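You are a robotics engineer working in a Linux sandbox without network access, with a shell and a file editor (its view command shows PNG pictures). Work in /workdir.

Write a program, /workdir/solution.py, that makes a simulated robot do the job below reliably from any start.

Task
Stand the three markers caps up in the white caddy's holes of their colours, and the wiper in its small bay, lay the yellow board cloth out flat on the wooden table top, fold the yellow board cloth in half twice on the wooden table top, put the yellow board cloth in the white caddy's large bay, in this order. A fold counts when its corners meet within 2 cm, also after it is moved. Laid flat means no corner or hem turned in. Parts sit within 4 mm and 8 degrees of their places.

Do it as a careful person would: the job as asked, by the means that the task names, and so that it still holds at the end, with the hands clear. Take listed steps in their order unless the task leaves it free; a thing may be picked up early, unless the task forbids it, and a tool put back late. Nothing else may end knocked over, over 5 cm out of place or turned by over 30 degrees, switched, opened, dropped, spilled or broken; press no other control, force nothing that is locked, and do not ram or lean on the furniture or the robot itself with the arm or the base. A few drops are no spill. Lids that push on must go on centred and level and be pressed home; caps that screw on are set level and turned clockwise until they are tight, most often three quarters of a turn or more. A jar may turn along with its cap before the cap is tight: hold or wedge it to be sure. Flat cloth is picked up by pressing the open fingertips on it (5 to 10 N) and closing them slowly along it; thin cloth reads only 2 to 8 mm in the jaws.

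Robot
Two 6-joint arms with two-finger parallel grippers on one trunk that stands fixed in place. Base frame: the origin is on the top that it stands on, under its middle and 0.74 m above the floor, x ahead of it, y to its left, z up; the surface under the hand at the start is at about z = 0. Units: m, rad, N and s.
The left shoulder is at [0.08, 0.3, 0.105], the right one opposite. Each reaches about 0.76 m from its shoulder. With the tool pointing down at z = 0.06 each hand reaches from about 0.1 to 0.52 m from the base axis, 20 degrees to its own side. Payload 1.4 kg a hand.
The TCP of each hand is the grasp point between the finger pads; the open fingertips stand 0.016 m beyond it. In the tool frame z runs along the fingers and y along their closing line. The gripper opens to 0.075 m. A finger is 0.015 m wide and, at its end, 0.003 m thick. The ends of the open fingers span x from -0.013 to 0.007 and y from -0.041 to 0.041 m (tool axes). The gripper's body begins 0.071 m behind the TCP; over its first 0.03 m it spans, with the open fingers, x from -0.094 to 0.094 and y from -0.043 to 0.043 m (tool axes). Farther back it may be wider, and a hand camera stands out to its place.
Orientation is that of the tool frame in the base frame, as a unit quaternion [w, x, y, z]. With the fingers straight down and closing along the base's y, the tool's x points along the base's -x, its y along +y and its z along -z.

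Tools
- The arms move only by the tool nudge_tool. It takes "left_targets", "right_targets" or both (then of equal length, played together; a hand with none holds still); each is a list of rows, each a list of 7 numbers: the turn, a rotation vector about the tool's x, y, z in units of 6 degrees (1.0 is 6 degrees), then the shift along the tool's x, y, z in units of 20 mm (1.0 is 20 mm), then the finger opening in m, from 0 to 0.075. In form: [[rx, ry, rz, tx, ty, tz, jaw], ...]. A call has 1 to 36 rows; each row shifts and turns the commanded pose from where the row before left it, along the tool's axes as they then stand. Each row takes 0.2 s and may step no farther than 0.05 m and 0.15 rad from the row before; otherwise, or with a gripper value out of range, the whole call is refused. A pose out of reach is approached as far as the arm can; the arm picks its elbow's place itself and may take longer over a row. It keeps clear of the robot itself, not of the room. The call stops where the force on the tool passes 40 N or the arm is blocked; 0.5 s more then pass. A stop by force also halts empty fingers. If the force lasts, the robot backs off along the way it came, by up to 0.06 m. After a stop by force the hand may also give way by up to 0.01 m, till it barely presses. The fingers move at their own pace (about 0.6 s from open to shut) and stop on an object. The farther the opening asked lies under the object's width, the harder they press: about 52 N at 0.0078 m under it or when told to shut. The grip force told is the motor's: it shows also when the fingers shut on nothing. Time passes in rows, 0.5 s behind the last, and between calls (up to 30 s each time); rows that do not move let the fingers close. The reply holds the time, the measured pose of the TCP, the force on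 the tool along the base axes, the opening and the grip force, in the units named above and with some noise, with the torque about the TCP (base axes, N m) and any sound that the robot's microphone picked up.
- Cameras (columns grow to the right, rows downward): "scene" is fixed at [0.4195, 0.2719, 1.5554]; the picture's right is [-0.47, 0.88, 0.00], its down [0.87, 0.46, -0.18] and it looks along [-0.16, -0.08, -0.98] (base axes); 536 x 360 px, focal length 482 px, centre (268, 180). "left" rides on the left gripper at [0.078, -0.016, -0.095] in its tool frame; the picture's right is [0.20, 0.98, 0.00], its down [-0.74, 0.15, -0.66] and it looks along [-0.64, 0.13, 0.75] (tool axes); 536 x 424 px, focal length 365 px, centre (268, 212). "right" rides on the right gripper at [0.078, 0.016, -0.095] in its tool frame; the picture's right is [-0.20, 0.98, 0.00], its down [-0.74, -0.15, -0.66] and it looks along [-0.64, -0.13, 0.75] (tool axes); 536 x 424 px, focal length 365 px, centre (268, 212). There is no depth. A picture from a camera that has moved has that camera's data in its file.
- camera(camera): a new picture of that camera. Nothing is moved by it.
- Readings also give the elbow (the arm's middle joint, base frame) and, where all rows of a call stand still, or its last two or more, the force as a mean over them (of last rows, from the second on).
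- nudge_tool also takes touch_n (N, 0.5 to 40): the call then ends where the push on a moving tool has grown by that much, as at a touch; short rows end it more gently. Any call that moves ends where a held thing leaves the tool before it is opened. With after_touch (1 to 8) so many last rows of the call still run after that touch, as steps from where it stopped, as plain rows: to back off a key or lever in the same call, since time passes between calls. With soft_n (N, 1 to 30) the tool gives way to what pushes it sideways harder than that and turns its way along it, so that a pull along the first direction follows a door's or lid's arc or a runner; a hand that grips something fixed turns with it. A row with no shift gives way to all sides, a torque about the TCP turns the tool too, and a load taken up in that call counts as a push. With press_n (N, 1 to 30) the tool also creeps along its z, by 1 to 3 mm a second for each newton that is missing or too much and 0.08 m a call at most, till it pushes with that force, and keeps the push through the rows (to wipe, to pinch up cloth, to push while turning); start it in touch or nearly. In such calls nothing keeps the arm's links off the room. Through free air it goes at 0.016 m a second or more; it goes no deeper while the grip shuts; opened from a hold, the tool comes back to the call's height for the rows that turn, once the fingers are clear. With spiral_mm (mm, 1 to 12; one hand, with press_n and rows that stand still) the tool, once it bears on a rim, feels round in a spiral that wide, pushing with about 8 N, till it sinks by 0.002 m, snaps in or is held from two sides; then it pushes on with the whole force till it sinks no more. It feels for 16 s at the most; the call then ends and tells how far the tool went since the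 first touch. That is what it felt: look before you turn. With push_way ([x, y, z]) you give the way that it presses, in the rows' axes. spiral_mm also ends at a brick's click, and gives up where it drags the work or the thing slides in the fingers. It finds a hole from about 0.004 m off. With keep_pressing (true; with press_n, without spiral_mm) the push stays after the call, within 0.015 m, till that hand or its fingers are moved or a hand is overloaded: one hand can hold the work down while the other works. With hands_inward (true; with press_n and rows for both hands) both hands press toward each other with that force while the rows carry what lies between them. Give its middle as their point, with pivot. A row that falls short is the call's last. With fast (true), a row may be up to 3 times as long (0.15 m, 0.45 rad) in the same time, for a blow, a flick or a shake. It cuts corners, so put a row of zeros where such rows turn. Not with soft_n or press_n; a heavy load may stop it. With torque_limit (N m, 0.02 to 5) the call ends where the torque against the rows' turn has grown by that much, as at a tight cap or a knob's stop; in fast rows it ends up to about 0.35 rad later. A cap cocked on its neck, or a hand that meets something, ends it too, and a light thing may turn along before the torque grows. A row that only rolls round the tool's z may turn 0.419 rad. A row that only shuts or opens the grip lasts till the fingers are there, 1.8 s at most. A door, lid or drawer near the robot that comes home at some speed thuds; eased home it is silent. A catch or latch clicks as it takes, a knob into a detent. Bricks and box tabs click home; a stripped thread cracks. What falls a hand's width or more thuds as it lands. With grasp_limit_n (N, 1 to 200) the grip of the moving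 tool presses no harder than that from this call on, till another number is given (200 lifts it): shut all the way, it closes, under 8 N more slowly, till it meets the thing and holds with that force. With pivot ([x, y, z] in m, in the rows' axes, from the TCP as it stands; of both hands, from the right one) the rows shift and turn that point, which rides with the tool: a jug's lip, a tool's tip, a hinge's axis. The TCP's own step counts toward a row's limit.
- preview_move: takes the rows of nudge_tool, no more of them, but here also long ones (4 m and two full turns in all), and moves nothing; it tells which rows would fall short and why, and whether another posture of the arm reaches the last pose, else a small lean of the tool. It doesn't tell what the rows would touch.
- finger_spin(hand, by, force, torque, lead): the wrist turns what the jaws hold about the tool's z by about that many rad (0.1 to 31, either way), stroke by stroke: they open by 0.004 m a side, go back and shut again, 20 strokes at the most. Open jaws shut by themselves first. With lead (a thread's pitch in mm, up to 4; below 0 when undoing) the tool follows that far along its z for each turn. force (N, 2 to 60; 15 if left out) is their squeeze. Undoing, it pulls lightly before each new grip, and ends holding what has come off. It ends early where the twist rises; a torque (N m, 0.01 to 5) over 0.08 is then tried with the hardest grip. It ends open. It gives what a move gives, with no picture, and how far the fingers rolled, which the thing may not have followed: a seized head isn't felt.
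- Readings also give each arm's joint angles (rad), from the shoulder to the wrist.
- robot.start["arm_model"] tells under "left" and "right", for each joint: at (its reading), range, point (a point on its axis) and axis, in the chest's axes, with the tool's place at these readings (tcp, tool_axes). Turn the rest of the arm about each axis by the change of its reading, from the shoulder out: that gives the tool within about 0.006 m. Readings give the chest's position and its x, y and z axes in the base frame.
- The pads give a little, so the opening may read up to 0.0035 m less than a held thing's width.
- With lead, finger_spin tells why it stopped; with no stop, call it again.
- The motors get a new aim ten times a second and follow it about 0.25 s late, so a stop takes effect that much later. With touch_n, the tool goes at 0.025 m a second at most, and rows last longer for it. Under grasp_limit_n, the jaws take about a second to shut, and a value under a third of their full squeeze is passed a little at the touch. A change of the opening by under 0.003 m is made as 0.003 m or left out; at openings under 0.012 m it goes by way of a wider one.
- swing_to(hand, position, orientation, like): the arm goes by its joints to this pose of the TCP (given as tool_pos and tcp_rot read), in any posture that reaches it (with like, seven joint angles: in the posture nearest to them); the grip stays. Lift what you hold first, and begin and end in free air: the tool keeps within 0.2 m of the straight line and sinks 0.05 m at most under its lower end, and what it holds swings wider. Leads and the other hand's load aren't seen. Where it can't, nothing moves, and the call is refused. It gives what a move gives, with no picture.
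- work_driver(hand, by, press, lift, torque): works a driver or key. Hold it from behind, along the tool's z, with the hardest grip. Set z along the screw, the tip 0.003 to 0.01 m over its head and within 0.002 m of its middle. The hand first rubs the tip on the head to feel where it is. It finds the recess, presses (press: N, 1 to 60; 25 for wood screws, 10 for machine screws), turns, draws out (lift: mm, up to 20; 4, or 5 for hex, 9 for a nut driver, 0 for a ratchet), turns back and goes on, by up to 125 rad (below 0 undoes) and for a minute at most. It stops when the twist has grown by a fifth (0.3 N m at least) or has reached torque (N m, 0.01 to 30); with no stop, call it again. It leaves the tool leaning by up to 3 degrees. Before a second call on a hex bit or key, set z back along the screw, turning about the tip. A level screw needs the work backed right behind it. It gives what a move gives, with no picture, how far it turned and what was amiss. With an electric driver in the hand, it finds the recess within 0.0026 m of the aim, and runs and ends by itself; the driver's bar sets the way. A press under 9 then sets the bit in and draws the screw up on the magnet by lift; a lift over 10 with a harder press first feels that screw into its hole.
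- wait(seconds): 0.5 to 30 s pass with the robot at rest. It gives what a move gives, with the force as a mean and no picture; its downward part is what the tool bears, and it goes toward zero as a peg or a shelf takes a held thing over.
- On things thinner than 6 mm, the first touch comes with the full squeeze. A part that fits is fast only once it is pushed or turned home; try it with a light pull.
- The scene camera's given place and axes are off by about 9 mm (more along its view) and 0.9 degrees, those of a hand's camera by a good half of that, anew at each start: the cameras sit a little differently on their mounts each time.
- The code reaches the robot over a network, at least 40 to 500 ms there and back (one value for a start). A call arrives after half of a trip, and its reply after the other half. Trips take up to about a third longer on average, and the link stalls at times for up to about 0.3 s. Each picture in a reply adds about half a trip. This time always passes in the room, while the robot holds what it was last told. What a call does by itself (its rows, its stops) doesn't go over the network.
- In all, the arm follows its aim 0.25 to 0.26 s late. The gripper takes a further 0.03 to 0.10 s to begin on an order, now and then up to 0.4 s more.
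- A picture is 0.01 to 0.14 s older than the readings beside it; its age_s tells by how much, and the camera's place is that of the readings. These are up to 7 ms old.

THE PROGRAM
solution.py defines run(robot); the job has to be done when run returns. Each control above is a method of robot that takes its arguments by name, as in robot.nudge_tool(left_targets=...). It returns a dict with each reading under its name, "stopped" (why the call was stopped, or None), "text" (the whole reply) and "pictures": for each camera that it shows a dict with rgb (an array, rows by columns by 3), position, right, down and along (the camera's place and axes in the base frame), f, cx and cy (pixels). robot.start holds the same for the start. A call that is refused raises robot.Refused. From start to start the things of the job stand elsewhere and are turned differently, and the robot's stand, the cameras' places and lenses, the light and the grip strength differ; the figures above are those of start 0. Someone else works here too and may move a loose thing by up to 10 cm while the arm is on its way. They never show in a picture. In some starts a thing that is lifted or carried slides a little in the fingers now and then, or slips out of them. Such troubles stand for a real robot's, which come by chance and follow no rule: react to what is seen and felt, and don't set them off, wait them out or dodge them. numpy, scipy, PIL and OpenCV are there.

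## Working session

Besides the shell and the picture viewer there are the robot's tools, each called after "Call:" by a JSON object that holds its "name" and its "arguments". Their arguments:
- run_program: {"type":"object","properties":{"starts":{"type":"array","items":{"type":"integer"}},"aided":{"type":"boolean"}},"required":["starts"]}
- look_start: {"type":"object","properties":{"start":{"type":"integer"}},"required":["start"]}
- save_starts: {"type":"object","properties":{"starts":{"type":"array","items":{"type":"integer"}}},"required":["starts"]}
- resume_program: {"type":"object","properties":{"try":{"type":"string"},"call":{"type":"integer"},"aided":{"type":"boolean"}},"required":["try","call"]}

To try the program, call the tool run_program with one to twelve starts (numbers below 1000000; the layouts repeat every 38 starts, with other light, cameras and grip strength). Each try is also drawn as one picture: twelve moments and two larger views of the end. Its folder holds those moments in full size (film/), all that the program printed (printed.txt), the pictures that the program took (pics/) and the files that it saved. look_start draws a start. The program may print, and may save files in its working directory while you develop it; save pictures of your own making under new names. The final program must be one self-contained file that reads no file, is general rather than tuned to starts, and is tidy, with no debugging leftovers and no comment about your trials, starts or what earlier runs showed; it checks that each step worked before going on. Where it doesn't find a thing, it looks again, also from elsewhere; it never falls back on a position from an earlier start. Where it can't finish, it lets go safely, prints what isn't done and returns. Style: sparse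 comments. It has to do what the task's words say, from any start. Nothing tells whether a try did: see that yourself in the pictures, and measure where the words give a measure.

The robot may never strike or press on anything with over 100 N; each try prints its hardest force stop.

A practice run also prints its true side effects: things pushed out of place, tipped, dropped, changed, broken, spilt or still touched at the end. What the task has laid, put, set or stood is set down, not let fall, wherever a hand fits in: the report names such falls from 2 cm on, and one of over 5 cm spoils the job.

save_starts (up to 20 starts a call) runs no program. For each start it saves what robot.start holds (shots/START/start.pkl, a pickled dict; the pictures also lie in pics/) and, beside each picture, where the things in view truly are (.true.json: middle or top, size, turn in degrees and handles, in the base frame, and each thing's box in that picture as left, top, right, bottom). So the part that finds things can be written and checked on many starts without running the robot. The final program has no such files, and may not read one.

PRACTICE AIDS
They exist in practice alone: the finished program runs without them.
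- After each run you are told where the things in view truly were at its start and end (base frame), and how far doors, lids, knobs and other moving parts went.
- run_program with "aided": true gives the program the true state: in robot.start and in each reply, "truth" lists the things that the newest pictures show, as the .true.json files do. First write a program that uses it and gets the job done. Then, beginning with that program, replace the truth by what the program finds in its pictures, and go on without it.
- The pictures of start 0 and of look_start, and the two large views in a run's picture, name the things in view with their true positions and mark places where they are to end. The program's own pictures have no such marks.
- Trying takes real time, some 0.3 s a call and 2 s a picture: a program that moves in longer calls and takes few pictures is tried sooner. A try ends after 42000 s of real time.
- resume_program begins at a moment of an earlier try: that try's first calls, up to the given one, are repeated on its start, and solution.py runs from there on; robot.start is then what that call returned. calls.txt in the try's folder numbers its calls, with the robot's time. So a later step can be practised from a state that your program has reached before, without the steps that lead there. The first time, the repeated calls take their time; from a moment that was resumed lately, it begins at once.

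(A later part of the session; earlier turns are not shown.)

```bash
cd /workdir; cat dev/src/i_hands.py
```

```text
FINGER_END = np.array([0.003, 0, TIP])
UPRIGHT = STILL = np.zeros(3)
WRIST_TURN = rad(102)
V = dict(press=7, rows=1, inset=0.045, depth=(0.023, 0.023), tilt=(4, 4), taut=0.0)


def tips_of(arm):
    return apply(arm.pose, FINGER_END)


def tilt_of(arm):
    """The turn that takes an upright hand to this one the shortest way."""
    fingers = arm.pose[:3, 2]
    return unit(np.cross(-UP, fingers)) * np.arccos(np.clip(-fingers[2], -1, 1))


def yaw_of(arm):
    return bearing(-rot(-tilt_of(arm)) @ arm.pose[:3, 0])


def toward(way, angle):
    """The tilt that swings the fingertips this way."""
    return np.cross(way, UP) * angle


def with_tips_at(point, axes):
    return frame(point - axes @ FINGER_END, axes)


def holds_cloth(arm):
    return arm.jaw == 0 and arm.width > 0.0006


def lowest_ray(view, line):
    """The eye and the way from it to the lowest point of the cloth that hangs about this upright line, or None."""
    camera = view.camera
    pixels = max((blob.pixels for blob in view.blobs("yellow", 0.0, -1, np.inf)), key=len, default=[])
    if len(pixels) < 80:
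        return None
    rays = np.c_[(pixels - camera.centre) / camera.f, np.ones(len(pixels))] @ camera.pose[:3, :3].T
    return camera.position, unit(rays[np.argmin(rays[:, 2] / (rays @ at_height(line - camera.position, 0)))])


def crossing(rays):
    """The point nearest to these lines, and how far they miss it."""
    planes = [np.eye(3) - np.outer(way, way) for _, way in rays]
    start = rays[-1][0]
    point = start + np.linalg.lstsq(sum(planes), sum(plane @ (eye - start) for plane, (eye, _) in zip(planes, rays)), rcond=1e-6)[0]
    return point, max(np.linalg.norm(plane @ (point - eye)) for plane, (eye, _) in zip(planes, rays))


class Grasp:
    """Where to take the cloth: across a point of its outline, closing along the way inward. One fingertip comes down
    on the table, a gap before the outline, the other one so deep on the cloth. A tip may be taken askew."""

    def __init__(self, point, inward, depth, gap=0.005, tilt=rad(4), is_tip=False, yaw=None, lean=0.0):
        self.point, self.inward, self.is_tip, self.yaw, self.lean = point, inward, is_tip, yaw, lean
        self.jaw, self.gap, self.tilt = depth + gap, gap, tilt

    def poses(self, arm):
        wanted = bearing(self.point - arm.base) if self.yaw is None else self.yaw
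        turns = (0, 15, -15, 30, -30, 45, -45) if self.is_tip else (0,)
        leans = (0, 5, -5, 10, -10, 15, 20, 25, -15, -20) if self.yaw is None else (0, 4, 8, 12, 16)
        options = sorted(product(turns, leans, (0, 180) if self.yaw is None else (0,)), key=lambda option: np.abs(option) @ [1, 1.2, 0.1])
        for turn, lean, flip in rad(options):
            inward = rot(turn * UP) @ self.inward
            yaw = wanted + wrap(bearing(inward) + np.pi / 2 - wanted, np.pi) + flip
            axes = rot(toward(inward, self.tilt)) @ pointing(UP, yaw, self.lean + lean)[:3, :3]
            yield with_tips_at(self.point - inward * self.gap + axes[:, 1] * np.sign(axes[:, 1] @ inward) * self.jaw / 2, axes)

    def in_sight(self, outline):
        if not self.is_tip:
            return outline.edge(self.point, self.inward)
        corner = outline.tip(-self.inward, self.point)
        return corner and corner.tip


class Hands:
    """Looks at, pinches and carries cloth."""

    def __init__(self, bench):
        self.bench, self.body = bench, bench.body
        self.left, self.right = bench.left, bench.right

    def postures(self, arm, rows):
        """Joint readings for rows of fingertip position, yaw and tilt, leaning outward by as little more as it takes."""
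        route, lean = [arm.joints], 0.0
        for row in rows:
            out, axes = unit(at_height(row, 0) - arm.base), rot(row[4:]) @ pointing(UP, row[3])[:3, :3]
            for lean in np.arange(max(lean - rad(7.5), 0), rad(116), rad(2.5)):
                joints = arm.solve(with_tips_at(row[:3], rot(toward(out, lean)) @ axes), route[-1], 0.06)
                if joints is not None:
                    break
            else:
                raise Setback(f"the {arm.side} hand cannot reach {np.round(row[:3], 2)}")
            route.append(joints)
        return route

    def carry(self, routes, speed=0.15):
        """Moves the fingertips in straight lines through each arm's list of (point, yaw, tilt)."""
        stops = {arm: np.array([np.hstack(stop) for stop in [(tips_of(arm), yaw_of(arm), tilt_of(arm))] + route])
                 for arm, route in routes.items()}
        counts = np.max([np.linalg.norm(np.diff(rows[:, :3], axis=0), axis=1) for rows in stops.values()], 0) // 0.03 + 1
        joints = {}
        for arm, rows in stops.items():
            out = np.array([bearing(row[:3] - arm.base) for row in rows])
            rows[:, 3] = out + wrap(rows[:, 3] - out)
            rows[1:, 3] = np.clip(rows[:, 3], out - WRIST_TURN, out + WRIST_TURN)[1:]
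            joints[arm] = self.postures(arm, np.concatenate([np.linspace(a, b, int(count) + 1)[1:]
                                                             for a, b, count in zip(rows, rows[1:], counts)]))
        holding, done = [arm for arm in routes if holds_cloth(arm)], 0
        for _ in range(3):
            stopped = self.body.follow({arm: route[min(done + 1, len(route) - 1):] for arm, route in joints.items()}, speed)
            if not all(map(holds_cloth, holding)):
                raise Setback("the cloth slipped out")
            if not stopped:
                return
            done = int(np.argmin(sum(np.linalg.norm(np.subtract(route, arm.joints), axis=1) for arm, route in joints.items())))
        raise Setback(stopped)

    def shift(self, arms, step):
        self.carry({arm: [(tips_of(arm) + step, yaw_of(arm), tilt_of(arm))] for arm in arms})

    def let_go(self, arms, jaw=0.04, back=STILL):
        """Opens the jaws and lifts the hands. Moving back meanwhile gives a hem room to spring flat."""
        for arm in arms:
            arm.jaw = jaw
        if back.any():
            self.body.play({arm: [shifted(arm.read_pose, back * share) for share in (0.4, 0.8, 1, 1)] for arm in arms}, [0, 0.45, 0.8, 1])
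        else:
            self.body.grip({arm: jaw for arm in arms})
        self.shift(arms, 0.05 * UP + back)

    def scoop(self, grasps, follow=0.001, z=0.002):
        """Takes the cloth; a hand that has closed on nothing tries again."""
        for _ in range(3):
            self.pinch({arm: grasp for arm, grasp in grasps.items() if not holds_cloth(arm)}, follow, z)
            if all(map(holds_cloth, grasps)):
                return
        raise Setback("the fingers closed on nothing")

    def pinch(self, grasps, follow, z):
        """Presses the open fingertips down across the outline, closes them slowly and lifts them a little."""
        body, poses, hovers = self.body, {}, {}
        for arm, grasp in grasps.items():
            for pose in grasp.poses(arm):
                hovers[arm] = arm.solve(shifted(pose, 0.028 * UP), margin=0.04)
                if hovers[arm] is not None and arm.solve(pose, hovers[arm]) is not None:
                    poses[arm], arm.jaw = pose, grasp.jaw
                    break
            else:
                raise Setback(f"the {arm.side} hand cannot reach the cloth")
        body.travel(hovers)
        for arm, grasp in grasps.items():
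            point = grasp.in_sight(Outline([self.look(arm)], z))
            if point is None:
                raise Setback("the cloth has moved")
            poses[arm], grasp.point = shifted(poses[arm], point - grasp.point), point
        body.glide({arm: [shifted(pose, 0.01 * UP), shifted(pose, -0.003 * UP)] for arm, pose in poses.items()}, 0.07)
        press = dict(press_n=V["press"], push_way=unit(sum(-pose[2, :3] for pose in poses.values())).tolist())
        body.grip({arm: arm.jaw for arm in poses}, 2, **press)
        rows = 4 if follow > 0.002 else V["rows"]
        shares, paths = np.arange(1, rows + 1) / rows, {}
        for arm, pose in poses.items():
            roll = np.arcsin(arm.pose[2, 1]) - np.arcsin(pose[2, 1])
            level = arm.read_pose @ frame(FINGER_END, rot([roll, 0, 0])) @ frame(-FINGER_END, np.eye(3))
            paths[arm] = [shifted(level, grasps[arm].inward * share * follow) if rows > 1 else arm.read_pose for share in shares]
        stopped = body.play(paths, np.r_[1 - 0.8 * shares[:-1], 0], **press)
        for _ in range(3):
            stopped = stopped and body.grip({arm: 0.0 for arm in poses}, 2, **press)
        # Pressing leaves the aim far under the table top; a call of its own brings it back.
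        body.play({arm: [shifted(arm.read_pose, height * UP) for height in (0.012, 0.024, 0.034)] for arm in poses})

    def catch(self, arm, top):
        """Takes the lowest corner of the cloth that hangs from this point."""
        tip, out, rays = top - 0.35 * UP, bearing(top - arm.base), []
        arm.jaw = JAW_OPEN
        for side in (-0.3, 0.3, -0.3, 0.3, -0.3, 0.3):
            self.body.travel({arm: arm.within_reach(pointing(tip - 0.12 * heading(out + 2 * side), out + side, rad(60)))})
            ray = lowest_ray(self.look(arm), tip)
            rays = [] if ray is None else rays[-1:] + [ray]
            tip, miss = crossing(rays if len(rays) == 2 else rays + [(tip + 0.08 * UP * (ray is None), UP)])
            tip[2] = np.clip(tip[2], 0.13, top[2] - 0.18)
            if len(rays) == 2 and miss < 0.005:
                axes = pointing(UP, bearing(tip - arm.base), rad(80))[:3, :3]
                grasp = frame(tip - axes @ [0.008, 0, 0.002], axes)
                self.body.travel({arm: shifted(grasp, -0.07 * axes[:, 2])})
                self.body.go(arm, grasp, speed=0.08)
                self.body.play({arm: [arm.read_pose] * 4}, [0.75, 0.5, 0.25, 0])
                if holds_cloth(arm):
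                    return
                arm.jaw, rays = JAW_OPEN, []
                self.body.go(arm, shifted(grasp, -0.07 * axes[:, 2]))
        raise Setback("the hanging corner was not caught")

    def look(self, arm=None):
        view = self.bench.look(arm)
        for other in (self.left, self.right):
            if other is not arm:
                view.hide(other.skeleton(other.joints), 0.055)
        return view

    def viewpoint(self, arm, point):
        """Joint readings that have the point in the upper half of the picture, clear of the fingers."""
        out, near = bearing(point - arm.base), 0.215 - distance(point[:2], arm.base[:2])
        yaw = out - np.sign(arm.base[1]) * rad(75) * (near > 0)
        for lean in rad(np.arange(0, 60, 3)):
            pose = pointing(0.125 * UP, yaw, lean)
            eye = pose @ arm.mount
            ray = eye[:3, :3] @ [0, -0.28, 1]
            pose = shifted(pose, at_height(point - eye[:3, 3] + ray * eye[2, 3] / ray[2], 0) + max(near, 0) * heading(out))
            joints = arm.solve(pose, margin=0.04)
            if joints is not None:
                return joints
        raise Setback(f"the {arm.side} hand cannot look at {np.round(point, 2)}")

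    def look_at(self, points):
        """A view of each arm's point."""
        postures = {arm: self.viewpoint(arm, point) for arm, point in points.items()}
        if len(points) > 1 and self.body.gap(postures[self.left], postures[self.right]) < ARM_GAP:
            return [view for arm in points for view in self.look_at({arm: points[arm]})]
        for arm in points:
            arm.jaw = JAW_OPEN
        self.body.travel(postures)
        return [self.look(arm) for arm in points]

    def look_around(self, points):
        """Views of all the points, each by the arm on its side."""
        queues = {self.left: [p for p in points if p[1] > 0.08], self.right: [p for p in points if p[1] <= 0.08]}
        views = []
        while any(queues.values()):
            views += self.look_at({arm: queue.pop(0) for arm, queue in queues.items() if queue})
        return views

    def measure(self, points, z=0.002):
        """The cloth's whole outline. The looks begin at these points."""
        views, visited = self.look_around(points), list(points)
        if not views or not Outline(views).found:
            self.look()
            self.bench.views = self.bench.views[:1]
            visited.append(self.bench.search("cloth", cloth_middle, ["yellow"]))
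            views += self.look_around(visited[-1:])
        for _ in range(5):
            outline = Outline(views, z)
            blind = outline.points[outline.ranges > 0.4]
            novelty = np.linalg.norm(blind[:, None] - visited, axis=2).min(1)
            if len(blind) < 12 or novelty.max() < 0.05:
                break
            visited.append(blind[np.argsort(novelty)[len(blind) * 3 // 4]])
            views += self.look_around(visited[-1:])
        return Outline(views, z)

    def find_tip(self, arm, way, near):
        """The corner of the cloth that reaches farthest this way."""
        views = []
        for _ in range(5):
            views += self.look_at({arm: near})
            outline = Outline(views)
            corner = outline.tip(way)
            if corner is not None and distance(corner.tip, near) < 0.05:
                return corner
            near = outline.points[np.argmax(outline.points @ way)] if outline.found else near - 0.08 * way
        raise Setback("no corner was found")
```

```bash
cd /workdir; cat dev/src/j_cloth.py dev/src/k_main.py; cat dev/dbg.py dev/dbgc.py dev/exp_s1.py
```

```text
AHEAD, LEFT = heading(0), heading(np.pi / 2)
HEM_INSET, HEM_LEAN = 0.045, rad(17)
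PASSES = 24


def square_at(middle, depth=CLOTH_SIDE, width=CLOTH_SIDE):
    return [middle + AHEAD * x * depth / 2 + LEFT * y * width / 2 for x, y in ((-1, 1), (-1, -1), (1, -1), (1, 1))]


class Cloth:
    """Spreads, folds and stows the cloth."""

    def __init__(self, bench):
        self.bench, self.body, self.hands = bench, bench.body, Hands(bench)
        self.left, self.right = bench.left, bench.right
        self.spot, self.table_edge, self.setbacks = None, None, 0

    def find_spot(self):
        """Picks the free place, before both arms and at the table's far edge, where the cloth is to lie."""
        views = self.hands.look_at({self.left: np.array([0.42, 0.2, 0]), self.right: np.array([0.3, -0.06, 0])})
        bare, ranges = top_view(views, ["wood", "yellow"], 0.0)
        blocked = cv2.morphologyEx(np.uint8((bare < 0.5) & (ranges < 2)), cv2.MORPH_OPEN, np.ones((5, 5), np.uint8)) > 0
        beyond = np.where(blocked & (TABLE.x > 0.35), TABLE.x, 0.5).min(1)
        self.table_edge = float(np.median(beyond[np.abs(TABLE.y[:, 0] - 0.15) < 0.1]))
        x = self.table_edge - 0.022 - CLOTH_SIDE / 2
        clutter = TABLE.y[blocked & (np.abs(TABLE.x - x) < CLOTH_SIDE / 2) & (TABLE.y < 0.02)]
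        self.spot = np.array([x, max(0.1, clutter.max(initial=-1) + 0.012 + CLOTH_SIDE / 2), 0])

    def lay(self, span, turning, aside=0.0):
        """Lets the cloth hang from both hands and draws it over the table's edge onto its spot."""
        hands, left, right, (x, y, _) = self.hands, self.left, self.right, self.spot + aside * LEFT
        start, line = (tips_of(left) + tips_of(right)) / 2, bearing(tips_of(left) - tips_of(right))
        yaws = {arm: yaw_of(arm) + (np.pi / 2 - line) * (arm in turning) for arm in (left, right)}
        out, near = self.table_edge + 0.055, x - CLOTH_SIDE / 2 + 0.012

        def abreast(*middles):
            return {arm: [(middle + sign * LEFT * span / 2, yaws[arm], toward(-sign * LEFT, HEM_LEAN)) for middle in middles]
                    for arm, sign in ((left, 1), (right, -1))}

        halfway = heading((line + np.pi / 2) / 2) * span / 2
        lifts = {arm: [(at_height(start + sign * halfway, 0.16), yaw_of(arm), toward(-sign * unit(halfway), HEM_LEAN))]
                 for arm, sign in ((left, 1), (right, -1))}
        hands.carry({arm: lifts[arm] + route for arm, route in abreast((0.42, y, 0.34), (out, y, 0.34)).items()}, 0.2)
        hands.carry(abreast((out, y, 0.17), (near + 0.03, y, 0.025), (near, y, 0.012)), 0.2)
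        hands.let_go([left, right], 0.03, -0.012 * AHEAD)

    def unfurl(self, outline, way):
        """Hung from any point, the cloth ends in a corner; hung from both of them, in a corner next to that one."""
        hands, left, right, (x, y, _) = self.hands, self.left, self.right, self.spot
        self.body.park(right)
        index = int(np.argmax(outline.points @ way))
        first = outline.corner(index + 40 * (outline.share > 0.45) - len(outline.points))
        inward = first.inward if first.angle < rad(130) else unit(outline.points.mean(0) - first.tip)
        hands.scoop({left: Grasp(first.tip, inward, 0.034, 0.008, is_tip=outline.share <= 0.45)})
        top = self.spot + [0.01, 0, 0.56]
        hands.carry({left: [(at_height(tips_of(left), 0.25), yaw_of(left), UPRIGHT), (top, bearing(top - left.base), UPRIGHT)]}, 0.22)
        hands.catch(right, tips_of(left))
        reach, out = heading(rad(80)) * distance(tips_of(left), tips_of(right)) / 2, self.table_edge + 0.07
        for middles in ([(x + 0.1, y + 0.07, 0.34), (out, y + 0.06, 0.32)], [(out, y + 0.06, 0.16), (x - 0.11, y + 0.08, 0.03)]):
            hands.carry({left: [(middle + reach, 0.0, UPRIGHT) for middle in middles],
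                         right: [(middle - reach, rad(80), toward(heading(1.2), rad(25))) for middle in middles]}, 0.2)
        hands.let_go([left])
        third = hands.find_tip(left, np.cross(unit(reach), UP), np.array([x + 0.08, y + 0.04, 0]))
        hem = max(third.edges, key=lambda edge: edge @ (tips_of(right) - third.tip))
        hands.scoop({left: Grasp(third.tip + 0.03 * hem, unit(third.inward - hem * (third.inward @ hem)), 0.02)})
        self.lay(min(distance(tips_of(left), tips_of(right)) + 0.01, CLOTH_SIDE - 0.04), [left], 0.01)

    def take_hem(self, quad, side):
        """Takes the near or the far hem with both hands, away from its corners so that they stay flat."""
        grasps = {}
        for arm, sign, depth, tilt in zip((self.left, self.right), (1, -1), V["depth"], V["tilt"]):
            sign *= 1 - side
            grasps[arm] = Grasp(quad.on_side(side, sign * V["inset"]), quad.inward[side], depth, tilt=rad(tilt), yaw=bearing(sign * quad.along[side]), lean=HEM_LEAN)
        self.hands.scoop(grasps)
        return grasps

    def spread(self, outline, quad, turn):
        """Lays the cloth anew from its better hem or, if it is bunched, from scratch."""
        flaws = {side: abs(quad.lengths[side] - CLOTH_SIDE) + quad.dents[side] + 0.005 * (side == 0) for side in (0, 2)}
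        side = sorted(flaws, key=flaws.get)[self.setbacks // 2 % 2]
        if quad.share > 0.6 and flaws[side] < 0.07 and self.setbacks < 4:
            self.take_hem(quad, side)
            span = max(distance(tips_of(self.left), tips_of(self.right)), min(quad.lengths[side], CLOTH_SIDE) - 2 * V["inset"])
            self.lay(span + V["taut"], [self.left, self.right])
        else:
            self.unfurl(outline, heading(rad([0, -50, 40][turn % 3])))

    def fold_over(self, holds, way, depth):
        """holds: for each hand its lean, the corner beside it, the one that this is to meet, and the ways along their hems."""
        hands, insets, targets = self.hands, {}, {}
        starts = {arm: (at_height(tips_of(arm), 0), yaw_of(arm)) for arm in holds}
        for arm, (_, corner, target, hem, _) in holds.items():
            insets[arm], targets[arm] = (starts[arm][0] - corner) @ hem, target

        def stops(arm, places):
            (start, yaw), (lean, *_, hem) = starts[arm], holds[arm]
            end = targets[arm] + hem * insets[arm] - way * (depth - 0.008)
            return [(start + (end - start) * share + z * UP, yaw, toward(hem, lean)) for share, z in places]

        hands.carry({arm: stops(arm, [(0.05, 0.04), (0.25, 0.077), (0.5, 0.1), (0.7, 0.08)]) for arm in holds}, 0.13)
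        for arm in holds:
            corner = Outline([hands.look(arm)]).tip(unit(way - holds[arm][-1]), targets[arm])
            if corner is not None and abs(corner.angle - np.pi / 2) < 0.5:
                targets[arm] = corner.tip
        hands.carry({arm: stops(arm, [(0.95, 0.033), (1.0, 0.011)]) for arm in holds}, 0.13)
        hands.let_go(list(holds))
        return list(targets.values())

    def fold_once(self, quad):
        """Lays the near half on the far half."""
        self.take_hem(quad, 0)
        corners, along = quad.corners, quad.along
        return self.fold_over({self.left: (HEM_LEAN, corners[0], corners[3], along[0], -along[2]),
                               self.right: (HEM_LEAN, corners[1], corners[2], -along[0], along[2])}, quad.ahead, np.mean(V["depth"]))

    def fold_again(self, strip):
        """Lays the left half on the right half."""
        self.body.park(self.right)
        way, depth = unit(strip.inward[3] - strip.inward[1]), 0.033 + 0.004 * self.setbacks
        self.hands.scoop({self.left: Grasp(strip.on_side(3, 0.068), strip.inward[3], depth)}, z=0.004)
        if self.left.width < 0.0024:
            raise Setback("only one layer was caught")
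        return self.fold_over({self.left: (0.0, strip.corners[3], strip.corners[2], strip.along[3], -strip.along[1])}, way, depth)

    def stow(self, packet):
        """Draws the folded cloth by its spine over the rim and into the bay."""
        hands, arm, caddy = self.hands, self.left, self.bench.caddy
        hands.scoop({arm: Grasp(packet.on_side(3, packet.lengths[3] / 2), packet.inward[3], 0.025, 0.011, rad(8))}, 0.01, 0.008)
        bay, way = apply(caddy, LARGE_BAY * [1, 1, 0]), unit(caddy[:3, 1] * np.sign(caddy[1, 1]))
        yaw = yaw_of(arm) + wrap(bearing(way) - bearing(-packet.inward[3]))
        first = (tips_of(arm) + 0.03 * UP - 0.02 * packet.inward[3], yaw_of(arm), UPRIGHT)
        hands.carry({arm: [first] + [(bay + way * s + z * UP, yaw, UPRIGHT) for s, z in ((-0.25, 0.04), (-0.13, 0.06), (-0.03, 0.06))]})
        hands.carry({arm: [(bay + way * s + z * UP, yaw, UPRIGHT) for s, z in ((0.04, 0.04), (0.063, 0.018))]}, 0.08)
        hands.let_go([arm], 0.03)
        return bay

    def is_stowed(self, outline):
        inside = apply(inverse(self.bench.caddy), outline.points) - LARGE_BAY
        return outline.share > 0.18 and np.abs(inside[:, :2]).max() < BAY_HALF + 0.008

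    def set_down(self):
        """Lowers whatever is still held onto the table and takes the hands off it."""
        high = [arm for arm in (self.left, self.right) if holds_cloth(arm) and tips_of(arm)[2] > 0.07]
        with suppress(Setback):
            if high:
                step = self.spot - at_height(np.mean([tips_of(arm) for arm in high], 0), 0)
                self.hands.carry({arm: [(tips_of(arm) + step, yaw_of(arm), UPRIGHT),
                                        (at_height(tips_of(arm) + step - 0.08 * AHEAD, 0.04), yaw_of(arm), UPRIGHT)] for arm in high})
        self.hands.let_go([self.left, self.right])

    def put_away(self, looks=(), folds=0):
        """Measures the cloth, takes the step that its shape calls for, and so on till it lies folded in the bay."""
        half, met, unfurled = CLOTH_SIDE / 2, [], 0
        if self.spot is None:
            self.find_spot()
        for _ in range(PASSES):
            try:
                outline = self.hands.measure(looks, (0.002, 0.004, 0.008)[folds])
                quad = outline.quad(AHEAD)
                looks = square_at(self.spot - 0.03 * AHEAD, 0.23, 0.26)
                if folds == 2 and self.is_stowed(outline):
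                    return
                if folds == 2 and quad.measures(half, half, 0.03, 0.025) and self.setbacks < 4:
                    looks = [self.stow(quad)]
                elif folds and quad.measures(half, CLOTH_SIDE, 0.025, 0.025) and self.setbacks < 4:
                    met, folds = self.fold_again(quad), 2
                    looks = [met[0] - 0.07 * AHEAD + 0.04 * LEFT]
                elif self.is_flat(quad) and self.is_handy(quad):
                    met, folds = self.fold_once(quad), 1
                    looks = [corner - 0.08 * AHEAD for corner in met]
                else:
                    folds, unfurled = 0, unfurled + 1
                    self.spread(outline, quad, unfurled - 1)
                self.setbacks = 0
            except Setback:
                self.setbacks += 1
                self.set_down()
        raise Failed("the cloth could not be folded and put away")

    def is_flat(self, quad):
        return quad.measures(CLOTH_SIDE, CLOTH_SIDE, 0.02, 0.016) and quad.share > 0.92

    def is_handy(self, quad):
        return np.abs(quad.corners - square_at(self.spot)).max() < 0.055 and quad.corners[:, 0].max() < self.table_edge + 0.005


def run(robot):
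    bench = Bench(robot)
    parts, cloth = Parts(bench), Cloth(bench)
    steps = {"standing the markers in their holes": lambda: [parts.stand_marker(colour) for colour in bench.hole_colours[::-1]],
             "putting the wiper in its bay": parts.stow_wiper,
             "spreading, folding and stowing the cloth": cloth.put_away}
    try:
        bench.survey()
        for name in list(steps):
            steps[name]()
            del steps[name]
    except (Failed, robot.Refused) as error:
        print(f"Stopped: {error}. Not done: {'; '.join(steps)}.")
        with suppress(Failed, robot.Refused):
            parts.put_back()
            cloth.set_down()
    with suppress(Failed, robot.Refused):
        bench.body.park(bench.left, bench.right)


import pickle, traceback, time
np.set_printoptions(linewidth=200, suppress=True, precision=4)
LOG = open('log.txt', 'w'); COUNT = dict(call=0, pic=0)
def log(*a): print(*a, file=LOG, flush=True)
_call = Body.call
def call(self, tool, **k):
    r = _call(self, tool, **k); COUNT['call'] += 1
    if tool == 'camera':
        COUNT['pic'] += 1; self.truth = r.get('truth'); log(COUNT['call'], 'camera', k['camera'])
    else:
        arms = [a for a in (self.left, self.right) if a.side + '_targets' in k]
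        log(COUNT['call'], 't%.1f' % r['clock'], *[f"{a.side[0]}{len(k[a.side+'_targets'])} {(a.position*1000).round(1)} w{a.width*1000:.1f} g{r[a.side+'_grasp_force']:.0f} f{r[a.side+'_wrist_force'][2]:.0f} roll{np.degrees(a.pose[2,1]):.1f}" for a in arms], {n: v for n, v in k.items() if 'targets' not in n} or '', (r['stopped'] or '')[:70], '|'.join(l for l in r['text'].splitlines() if 'sound' in l or 'short' in l))
    return r
Body.call = call
_look = Bench.look
VIEWS = []
def look(self, arm=None):
    v = _look(self, arm); v.n = COUNT['call']; v.fits = []
    VIEWS.append(dict(n=v.n, picture=v.picture, side=arm and arm.side, reply={k: x for k, x in self.body.reply.items() if k != 'pictures'}, camera=v.camera.pose, mount=arm and arm.mount, offsets=arm and arm.offsets, truth=self.body.truth, fits=v.fits, cast=self.casts['scene' if arm is None else arm.side]))
    return v
Bench.look = look
QUIET = []
def quiet(f):
    def g(view, *a, **k):
        QUIET.append(1); r = f(view, *a, **k); QUIET.pop()
        if not QUIET: note(view, r)
        return r
    return g
def note(v, f):
    v.fits.append((f.model.__name__, f.camera.pose, f.pose, f.share))
    log('   fit', v.n, f.model.__name__, '%.2f' % f.share, f.count, (f.pose[:3, 3] * 1000).round(1), np.degrees(rotvec(f.pose[:3, :3])).round(1))
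fit_caddy, held_marker = quiet(fit_caddy), quiet(held_marker)
_fit = Fit.__init__
def fit_init(self, sights, model, guess, spread, stages, pivot=None):
    _fit(self, sights, model, guess, spread, stages, pivot)
    v, c = sights[0]; self.model, self.camera = model, c
    if model is not ring_edges and hasattr(v, 'fits') and not QUIET:
        note(v, self)
Fit.__init__ = fit_init
_solve = Calibration.solve
def cal_solve(self):
    m = _solve(self); log('   cal', m.round(1), [np.degrees(a.offsets[:6]).round(1).tolist() for a in self.arms], (self.caddy[:3, 3] * 1000).round(1), len(self.tips)); return m
Calibration.solve = cal_solve
_miss = Body.miss
def miss(self, arm, goal):
    m = _miss(self, arm, goal); log('   miss %.1f dz %.1f' % (m * 1000, (arm.position[2] - goal[2, 3]) * 1000)); return m
Body.miss = miss
def save_state(bench, name='state.pkl'):
    robot, views = bench.body.robot, bench.views
    bench.body.robot = None; bench.views = []
    pickle.dump(dict(call=COUNT['call'], casts=bench.casts, caddy=bench.caddy, colours=bench.hole_colours, posts=bench.body.posts, arms={a.side: vars(a) for a in (bench.left, bench.right)}), open(name, 'wb'))
    bench.body.robot, bench.views = robot, views
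def guarded(f):
    def run(robot):
        try: f(robot)
        except Exception: print(traceback.format_exc()[-900:]); log(traceback.format_exc())
        pickle.dump(VIEWS, open('views.pkl', 'wb'))
    return run
def restore(robot, run, name='state.pkl'):
    S = pickle.load(open(f'/workdir/runs/{run}/{name}', 'rb')); now = robot.start
    first = pickle.load(open(f'/workdir/runs/{run}/start.pkl', 'rb')); pickle.dump(first, open('start.pkl', 'wb'))
    class Old: start = first
    bench = Bench(Old); bench.body.robot = robot
    for a in (bench.left, bench.right): vars(a).update(S['arms'][a.side]); a.offsets = np.r_[a.offsets, 0, 0, 0][:9]
    bench.casts, bench.caddy, bench.hole_colours, bench.body.posts = S['casts'], S['caddy'], S['colours'], S['posts']
    bench.body.call('wait', seconds=0.5); COUNT['call'] = S['call']; COUNT['call'] += 1
    return bench
def restore3(robot):
    bench = restore(robot, '011_start3'); c = pickle.load(open('/workdir/dev/cal3.pkl', 'rb'))
    for a, (o, m) in zip((bench.left, bench.right), c): a.offsets, a.mount = np.r_[o, 0, 0, 0], m
    bench.caddy = c[2]; bench.body.posts = [at_height(p, 0.139) for p in apply(c[2], HOLES)]
    bench.casts['right'] = pickle.load(open('/workdir/runs/013_start3/views.pkl', 'rb'))[0]['cast']
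    return bench
def T(bench, tag=''):
    t = [t for t in bench.body.truth or [] if 'cloth' in t['name']]
    log('  TRUTH', tag, t and [(np.array(t[0]['own_corners']) * 1000).astype(int).tolist(), t[0]['lies_open'], t[0]['top_z']])

def S(bench, tag=''):
    v = bench.look(); T(bench, tag); return v
def desc(c):
    return None if c is None else ((c.tip * 1000).astype(int)[:2], 'in', int(np.degrees(bearing(c.inward))), 'angle', int(np.degrees(c.angle)))
def again(robot, run, name='state.pkl'):
    return restore(robot, run, name)
def variant():
    import fcntl
    with open('/workdir/dev/queue.txt', 'r+') as f:
        fcntl.flock(f, fcntl.LOCK_EX); lines = f.read().splitlines(); f.seek(0); f.truncate(); f.write('\n'.join(lines[1:]))
    log('VARIANT', lines[0], time.strftime('%H:%M:%S')); return eval('dict(%s)' % lines[0])
def mm(x): return (np.array(x) * 1000).round().astype(int).tolist()
def spy(cls, name, before=None, after=None):
    f = getattr(cls, name)
    def g(self, *a, **k):
        if before: before(self, *a, **k)
        try: r = f(self, *a, **k)
        except Failed as e:
            if not hasattr(e, 'told'): e.told = 1; log('  !!', name, e)
            raise
        if after: after(self, r, *a, **k)
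        return r
    setattr(cls, name, g)
def stage(name):
    def before(self, *a, **k):
        log('==', name, 'call', COUNT['call'], time.strftime('%H:%M:%S'))
        save_state(self.bench, 'state%d.pkl' % COUNT['call'])
        pickle.dump((name, getattr(self, 'spot', 0), getattr(self, 'table_edge', 0), [(type(x).__name__, vars(x)) if hasattr(x, '__dict__') else (None, x) for x in a if name != 'lay']), open('stage%d.pkl' % COUNT['call'], 'wb'))
    return before
for _n in ('unfurl', 'take_hem', 'lay', 'fold_once', 'fold_again', 'stow', 'set_down'): spy(Cloth, _n, stage(_n))
spy(Cloth, 'find_spot', None, lambda s, r: log('  spot', mm(s.spot), s.table_edge))
spy(Cloth, 'fold_over', None, lambda s, r, *a: log('  met', mm(r)))
def told_quad(s, q, *a): log('  quad %.2f' % q.share, mm(q.corners[:, :2]), mm(q.lengths), 'dents', mm(q.dents), np.degrees(q.skews).astype(int))
spy(Outline, 'quad', None, told_quad)
spy(Hands, 'measure', None, lambda s, o, *a: (T(s.bench, 'measured'), log('  share %.2f' % o.share)))
spy(Hands, 'find_tip', None, lambda s, c, *a: (T(s.bench, 'tip'), log('  tip', desc(c))))
spy(Grasp, 'in_sight', None, lambda s, p, *a: log('  sight', mm(s.point), p is not None and mm(p - s.point)))
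_crossing = crossing
def crossing(rays):
    r = _crossing(rays); log('  crossing', mm(r[0]), mm(r[1])); return r
spy(Hands, 'catch', None, lambda s, r, arm, *a: (s.bench.look(arm), T(s.bench, 'caught')))
spy(Hands, 'pinch', None, lambda s, r, grasps, *a, **k: ([s.bench.look(arm) for arm in grasps], T(s.bench, 'closed')) if PEEK else None)
spy(Hands, 'carry', None, lambda s, r, routes, *a: S(s.bench, 'high') if PEEK and max(tips_of(arm)[2] for arm in routes) > 0.25 else None); spy(Cloth, 'fold_again')
PEEK = True
for _n in ('pick_marker', 'move_marker', 'press_home', 'insert_marker', 'pick_wiper', 'seat_wiper', 'put_back'): spy(Parts, _n, stage(_n))
for _n in ('marker_stands', 'wiper_sits'): spy(Parts, _n, None, lambda s, r, *a: log('  check', r))
spy(Bench, 'survey'); spy(Bench, 'search'); spy(Cloth, 'put_away', stage('put_away'))
_init = Bench.__init__
def bench_init(self, robot):
    _init(self, robot)
    if robot.start['clock'] < 0.01: pickle.dump(robot.start, open('start.pkl', 'wb'))
Bench.__init__ = bench_init
def resume(robot, run, call):
    bench = restore(robot, run, 'state%d.pkl' % call); name, spot, edge, a = pickle.load(open(f'/workdir/runs/{run}/stage{call}.pkl', 'rb'))
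    cloth = Cloth(bench); cloth.spot, cloth.table_edge = spot, edge
    def thaw(kind, x):
        if kind is None: return x
        o = object.__new__(globals()[kind]); vars(o).update(x); return o
    return cloth, [thaw(*x) for x in a]
import random, os
random.seed(os.urandom(8))
def draw_variant():
    c = random.choice
    V.update(press=c([4, 7]), rows=c([1, 4]), inset=c([0.018, 0.018, 0.03, 0.045]), depth=(c([.012, .016, .02, .024]), c([.012, .016, .02, .024])), tilt=(c([0, 4, 8]), c([0, 4, 8])), taut=c([0.0, 0.008]))
_take_hem = Cloth.take_hem
def take_hem(self, quad, side):
    draw_variant(); log('VARIANT', dict(V, side=side))
    return _take_hem(self, quad, side)
Cloth.take_hem = take_hem
_is_flat = Cloth.is_flat
LAYS = []
_lay = Cloth.lay
def lay(self, *a):
    _lay(self, *a); LAYS.append(1); V.update(press=7, rows=1)
Cloth.lay = lay
def is_flat(self, quad):
    log('  flat?', _is_flat(self, quad), 'handy?', self.is_handy(quad))
    return (len(LAYS) >= 5 or self.body.reply['clock'] > 560) and quad.measures(CLOTH_SIDE, CLOTH_SIDE, 0.035, 0.025)
Cloth.is_flat = is_flat
_measure = Hands.measure
def measure(self, *a):
    if self.body.reply['clock'] > 760: raise Failed('time')
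    return _measure(self, *a)
Hands.measure = measure
run = guarded(run)
```

```bash
cd /workdir; cat dev/t46.py; cat dev/ed.py; cat dev/dry2.py; cat dev/sum.py; cat dev/lg.sh; cat dev/tops.py; cat dev/show.py
```

```text
import sys,re,glob; sys.path.insert(0,'dev'); from show import *
def tail(view,line,thr):
    camera=view.camera
    labels=ndimage.label(view.likeness("yellow")*view.clear>thr,np.ones((3,3)))[0]
    sure=np.bincount(labels[view.likeness("yellow")*view.clear>0.6],minlength=2)[1:]
    pixels=np.argwhere(labels==sure.argmax()+1)[:,::-1]
    if sure.max()<200: return None
    rays=np.c_[(pixels-camera.centre)/camera.f,np.ones(len(pixels))]@camera.pose[:3,:3].T
    way=at_height(line-camera.position,0)
    pts=camera.position+rays*(way@way/(rays@way))[:,None]
    k=pts[:,2].argmin(); s=(pts-pts[k])@np.cross(UP,unit(way)); band=(np.abs(pts[:,2]-pts[k,2]-0.018)<0.002)&(np.abs(s)<0.04)
    return pts[k],pixels[k],np.ptp(s[band]) if band.any() else 0,labels==sure.argmax()+1
ims=[]
for s in sys.argv[1:]:
    run='052_start'+s; V=load(run); L=open(f'runs/{run}/log.txt').read().splitlines(); C=None; cnt=0
    for i,l in enumerate(L):
        m=re.match(r'\s*TRUTH high (.*)',l)
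        if m: t=eval(m[1]); C=np.array(t[0])/1000 if t else None; first=True
        if 'crossing' in l and C is not None:
            n=int(L[i-1].split()[0]); v=mkview(run,V[n]); t=[x for x in V[n]['truth'] if 'cloth' in x['name']]
            if not t: continue
            Cn=np.array(t[0]['own_corners']); tip=Cn[Cn[:,2].argmin()]
            r=[tail(v,tip,thr) for thr in (0.5,0.25)]
            if r[0] is None: continue
            e=[(x[0]-tip)*1000 for x in r]
            if max(np.abs(e[0]))>8 and cnt<4:
                cnt+=1
                print(s,n,(tip*1000).round(),[x.round() for x in e],[round(x[2]*1000) for x in r])
                im=draw(V[n],1,[]); im[r[0][3]]=im[r[0][3]]//2+np.uint8([0,0,120]); cv2.circle(im,tuple(int(q) for q in v.camera.project(tip)),5,(255,0,255),1); cv2.circle(im,tuple(int(q) for q in r[1][1]),3,(0,255,0),1)
                im=cv2.resize(im[::-1,::-1],None,fx=.6,fy=.6); cv2.putText(im,f's{s} {n}',(4,14),0,.5,(255,255,255)); ims.append(im)
tile(ims[:24],width=1950)
def path(p): return '/workdir/dev/' + (p if p.endswith('.py') else 'src/' + p + '.py')
def sub(p,a,b):
    p=path(p); s=open(p).read(); assert s.count(a)==1,(p,a,s.count(a)); open(p,'w').write(s.replace(a,b))
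def between(p,a,b,new):
    p=path(p); s=open(p).read(); assert s.count(a)==1,(p,a,s.count(a)); i=s.index(a); j=s.index(b,i) if b else len(s); open(p,'w').write(s[:i]+new+s[j:])
import sys,pickle; sys.path.insert(0,'dev'); import lib; from lib import *
np.set_printoptions(linewidth=200, suppress=True, precision=3)
class Fake:
    def __init__(s): s.start=pickle.load(open('/workdir/runs/011_start3/start.pkl','rb'))
b=Bench(Fake()); body=b.body; L,R=b.left,b.right
def gap(): return np.linalg.norm(L.skeleton(L.joints)[:,None]-R.skeleton(R.joints),axis=2).min()
def selfgap(a):
    P=a.forward(a.joints); pts=apply(P,[[0.1,0,-0.11],[0.08,0,-0.07],[0,0,-0.07],[-0.05,0,-0.07]]); sk=a.skeleton(a.joints)[:14]; sk=np.r_[sk,[a.base+0.02*UP]]
    return np.linalg.norm(pts[:,None]-sk,axis=2).min()
def play(paths, openings=None, **o):
    g=9; sg=9
    for k in range(len(next(iter(paths.values())))):
        for a,path in paths.items():
            q=a.solve(path[k],a.joints,margin=-0.05)
            if q is None: print('   no IK',a.side,path[k][:3,3]); continue
            a.joints=q; sg=min(sg,selfgap(a))
        g=min(g,gap())
    for a in paths:
        a.read_pose=a.forward(a.joints); a.width=.002
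        if openings is not None: a.jaw*=openings[-1]
    print('  rows',k+1,'gap %.3f self %.3f'%(g,sg),*[(a.side[0],(tips_of(a)*1000).astype(int).tolist(),np.degrees(a.joints).astype(int).tolist(),int(np.degrees(np.linalg.norm(tilt_of(a))))) for a in paths])
body.play=play
Hands.look=lambda s,a=None:None
class O:
    def __init__(s,*a): pass
    def tip(s,*a): return None
lib.Outline=O; Grasp.in_sight=lambda s,o:s.point
TIPZ=0.2
def fake_ray(view,line):
    e=(R.pose@R.mount)[:3,3]; t=at_height(tips_of(L),TIPZ)+[0.01,0.01,0]; c=Camera(R.pose@R.mount,dict(f=365,cx=268,cy=212)); print('   tip px',c.project(t)); return e,unit(t-e)
lib.lowest_ray=fake_ray
P=lambda *a:np.array(a,float)
def poly(c):
    o=Outline.__new__(Outline); c=np.array(c); o.points=np.concatenate([np.linspace(a,b,int(distance(a,b)/.002),endpoint=False) for a,b in zip(c,np.roll(c,-1,0))])
    o.share=cv2.contourArea(np.float32(c[:,:2]))/CLOTH_SIDE**2; o.found=True; o.seen=np.ones(len(o.points),bool); return o
if __name__=='__main__':
    c=Cloth(b); c.spot=P(.33,.115,0); c.table_edge=.5; b.caddy=flat_frame(.303,.665,0); H=c.hands
    body.park(L,R); H.look_at({L:P(.42,.2,0),R:P(.3,-.06,0)})
    def ft(arm,way,near):
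        H.look_at({arm:near})
        if arm is L: return Corner(near,heading(rad(211)),heading(rad(121)))
        return Corner(near,-heading(bearing(way)+.8),-heading(bearing(way)-.8))
    H.find_tip=ft
    print('unfurl'); c.unfurl(poly([P(.315,.405,0),P(.2,.53,0),P(.08,.46,0),P(.19,.33,0)]),AHEAD)
    for TIPZ in (0.15,0.3,0.36):
        body.park(L,R); L.jaw=0; H.carry({L:[(c.spot+[.01,0,.56],-.5,UPRIGHT)]}); print('catch',TIPZ); H.catch(R,tips_of(L)); H.shift([R],-.1*LEFT); H.carry({L:[(P(.3,.3,.14),0,UPRIGHT)]})
    V['inset']=0.018
    print('measure'); H.look_around(square_at(c.spot-.03*AHEAD,.23,.26)); q=poly(square_at(c.spot)).quad(AHEAD)
    print('relay'); c.take_hem(q,2); c.lay(distance(tips_of(L),tips_of(R)),[L,R])
    print('fold1'); c.fold_once(q); s=poly(square_at(c.spot+AHEAD*.074,.148)).quad(AHEAD); print('fold2'); c.fold_again(s)
    print('stow'); c.stow(poly(square_at(c.spot+AHEAD*.074-LEFT*.074,.148,.148)).quad(AHEAD))
# one line per cloth event of each start of a run
import sys,re,glob
for d in sorted(glob.glob(f'/workdir/runs/{sys.argv[1]}_start*'),key=lambda s:int(s.split('start')[1])):
    if len(sys.argv)>2 and d.split('start')[1] not in sys.argv[2:]: continue
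    out=[]; on=False; t=0
    for l in open(d+'/log.txt'):
        m=re.match(r'\d+ t([\d.]+)',l)
        if m: t=float(m[1])
        if l.startswith('== put_away'): on=True; out.append('t%d'%t)
        if not on:
            if '!!' in l: out.append('!'+l.split('!!')[1].strip()[:34])
            if l.startswith('== move_marker'): out.append('move')
            continue
        if l.startswith('=='): w=l.split(); out.append(f'{w[1]}@{w[3]}') if w[1] not in('put_away',) else None
        elif '!!' in l: out.append('!'+l.split('!!')[1].strip()[:38])
        elif 'TRUTH measured' in l:
            m=re.search(r'\]\], ([\d.]+),',l); out.append('[%s]'%(m[1] if m else '?'))
    print(d.split('start')[1],' '.join(out))
#!/bin/bash
# lg.sh [run] [grep -v pattern]: short log
cd /workdir; date; R=${1:-$(ls runs | tail -1)}; R=$(ls runs | grep "^$R" | head -1); echo $R
grep -v "camera${2:+\|$2}" runs/$R/log.txt | sed 's/{.press_n.*}/press/; s/\.[0-9]\]/]/g; s/\. / /g; s/  */ /g; s/, /,/g' | cut -c1-${W:-170}
# tops.py run scale [first last]: top views of each "measured"/"tip" moment, true corners marked
import sys,re,glob; sys.path.insert(0,'dev'); from show import *; import show
def moments(run):
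    ns=[]; out=[]
    for l in open(f'runs/{run}/log.txt'):
        m=re.match(r'(\d+) camera (left|right)',l)
        if m: ns.append(int(m[1]))
        if l.startswith('==') or 'sight' in l or 'TRUTH closed' in l: ns=[]
        m=re.match(r'\s*TRUTH (measured|tip) (.*)',l)
        if m and ns: out.append((m[1],ns,eval(m[2]))); ns=[]
    return out
def picture(run,kind,ns,t,scale,box=(0.12,0.54,-0.08,0.36)):
    im,o=top(run,ns,box,scale)
    for k,c in enumerate(t[0] if t else []):
        p=(int((box[3]-c[1]/1000)/TABLE.step*scale),int((box[1]-c[0]/1000)/TABLE.step*scale)); cv2.circle(im,p,3,(255,0,255),1); cv2.putText(im,'%d z%d'%(k,c[2]),(p[0]+4,p[1]),0,0.35,(255,255,255),1)
    cv2.putText(im,f'{run[:3]}s{run.split("start")[1]} {kind} {ns[0]}-{ns[-1]} {t and t[1]}',(2,12),0,0.42,(255,255,255),1); return im
if __name__=='__main__':
    scale=float(sys.argv[1]); ims=[]
    import functools; show.load=functools.lru_cache(1)(show.load)
    for a in sys.argv[2:]:
        r,*rng=a.split(':'); run=sorted(glob.glob(f'runs/{r}*'))[0][5:]; lo,hi=map(int,rng[0].split('-')) if rng else (0,9999)
        ims+=[picture(run,k,ns,t,scale) for k,ns,t in moments(run) if lo<=ns[-1]<=hi and (len(rng)<2 or k[0]==rng[1])]
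    tile(ims,width=2000)
# usage: show.py run scale n1 n2 ...   (call numbers of pictures; overlays the last fit of each model)
import sys,pickle; sys.path.insert(0,'dev'); import lib; from lib import *; from ov import tile
def load(run): return {v['n']:v for v in pickle.load(open(f'runs/{run}/views.pkl','rb'))}
def mkview(run,v,arms={}):
    if v['side'] is None: return View(v['picture'],None,v['cast'])
    A=Arm(v['side'],pickle.load(open(f'runs/{run}/start.pkl','rb'))); A.read(v['reply']); A.offsets=np.r_[v['offsets'],0,0,0][:9]; A.mount=v['mount']
    return View(v['picture'],A,v['cast'])
def draw(v,scale,fits=None):
    rgb=v['picture']['rgb']; g=min(2.0,200/np.percentile(rgb,98))
    im=cv2.resize(np.clip(rgb*g,0,255).astype(np.uint8),None,fx=scale,fy=scale,interpolation=cv2.INTER_CUBIC if scale>1 else cv2.INTER_AREA)
    for name,cp,pose,share in {f[0]:f for f in (v['fits'] if fits is None else fits)}.values():
        cam=Camera(cp,v['picture'])
        for p in cam.project(apply(pose,getattr(lib,name)(apply(inverse(pose),cam.position))[0])):
            cv2.circle(im,tuple(np.round((p+0.5)*scale-0.5).astype(int).tolist()),1,(255,0,255),-1)
    cv2.putText(im,str(v['n']),(4,16),0,0.5,(255,255,255),1); return im
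if __name__=='__main__':
    V=load(sys.argv[1]); tile([draw(V[int(n)],float(sys.argv[2])) for n in sys.argv[3:]],width=1620)
def top(run, ns, box=(0.05,0.55,-0.1,0.55), scale=2, z=0.002):
    V=load(run); vs=[mkview(run,V[n]) for n in ns]; o=Outline(vs,z); tot=0; W=1e-9
    for v in vs:
        e=v.camera.position; w=(TABLE.draw(v,v.clear,z)>0.99)/((TABLE.x-e[0])**2+(TABLE.y-e[1])**2+e[2]**2)**4
        tot=tot+w[...,None]*TABLE.draw(v,v.picture['rgb'],z); W=W+w
    im=cv2.resize(np.clip(tot/W[...,None]*1.2,0,255).astype(np.uint8),None,fx=scale,fy=scale)
    for p,s in zip(TABLE.to_cells(o.points),o.seen): cv2.circle(im,tuple(np.round((p+.5)*scale-.5).astype(int).tolist()),0,(0,255,0) if s else (255,0,0),-1)
    a,b=(TABLE.to_cells([[box[0],box[2]],[box[1],box[3]]])*scale).astype(int)
    return np.ascontiguousarray(im[a[1]:b[1],a[0]:b[0]].transpose(1,0,2)[::-1,::-1]),o
```

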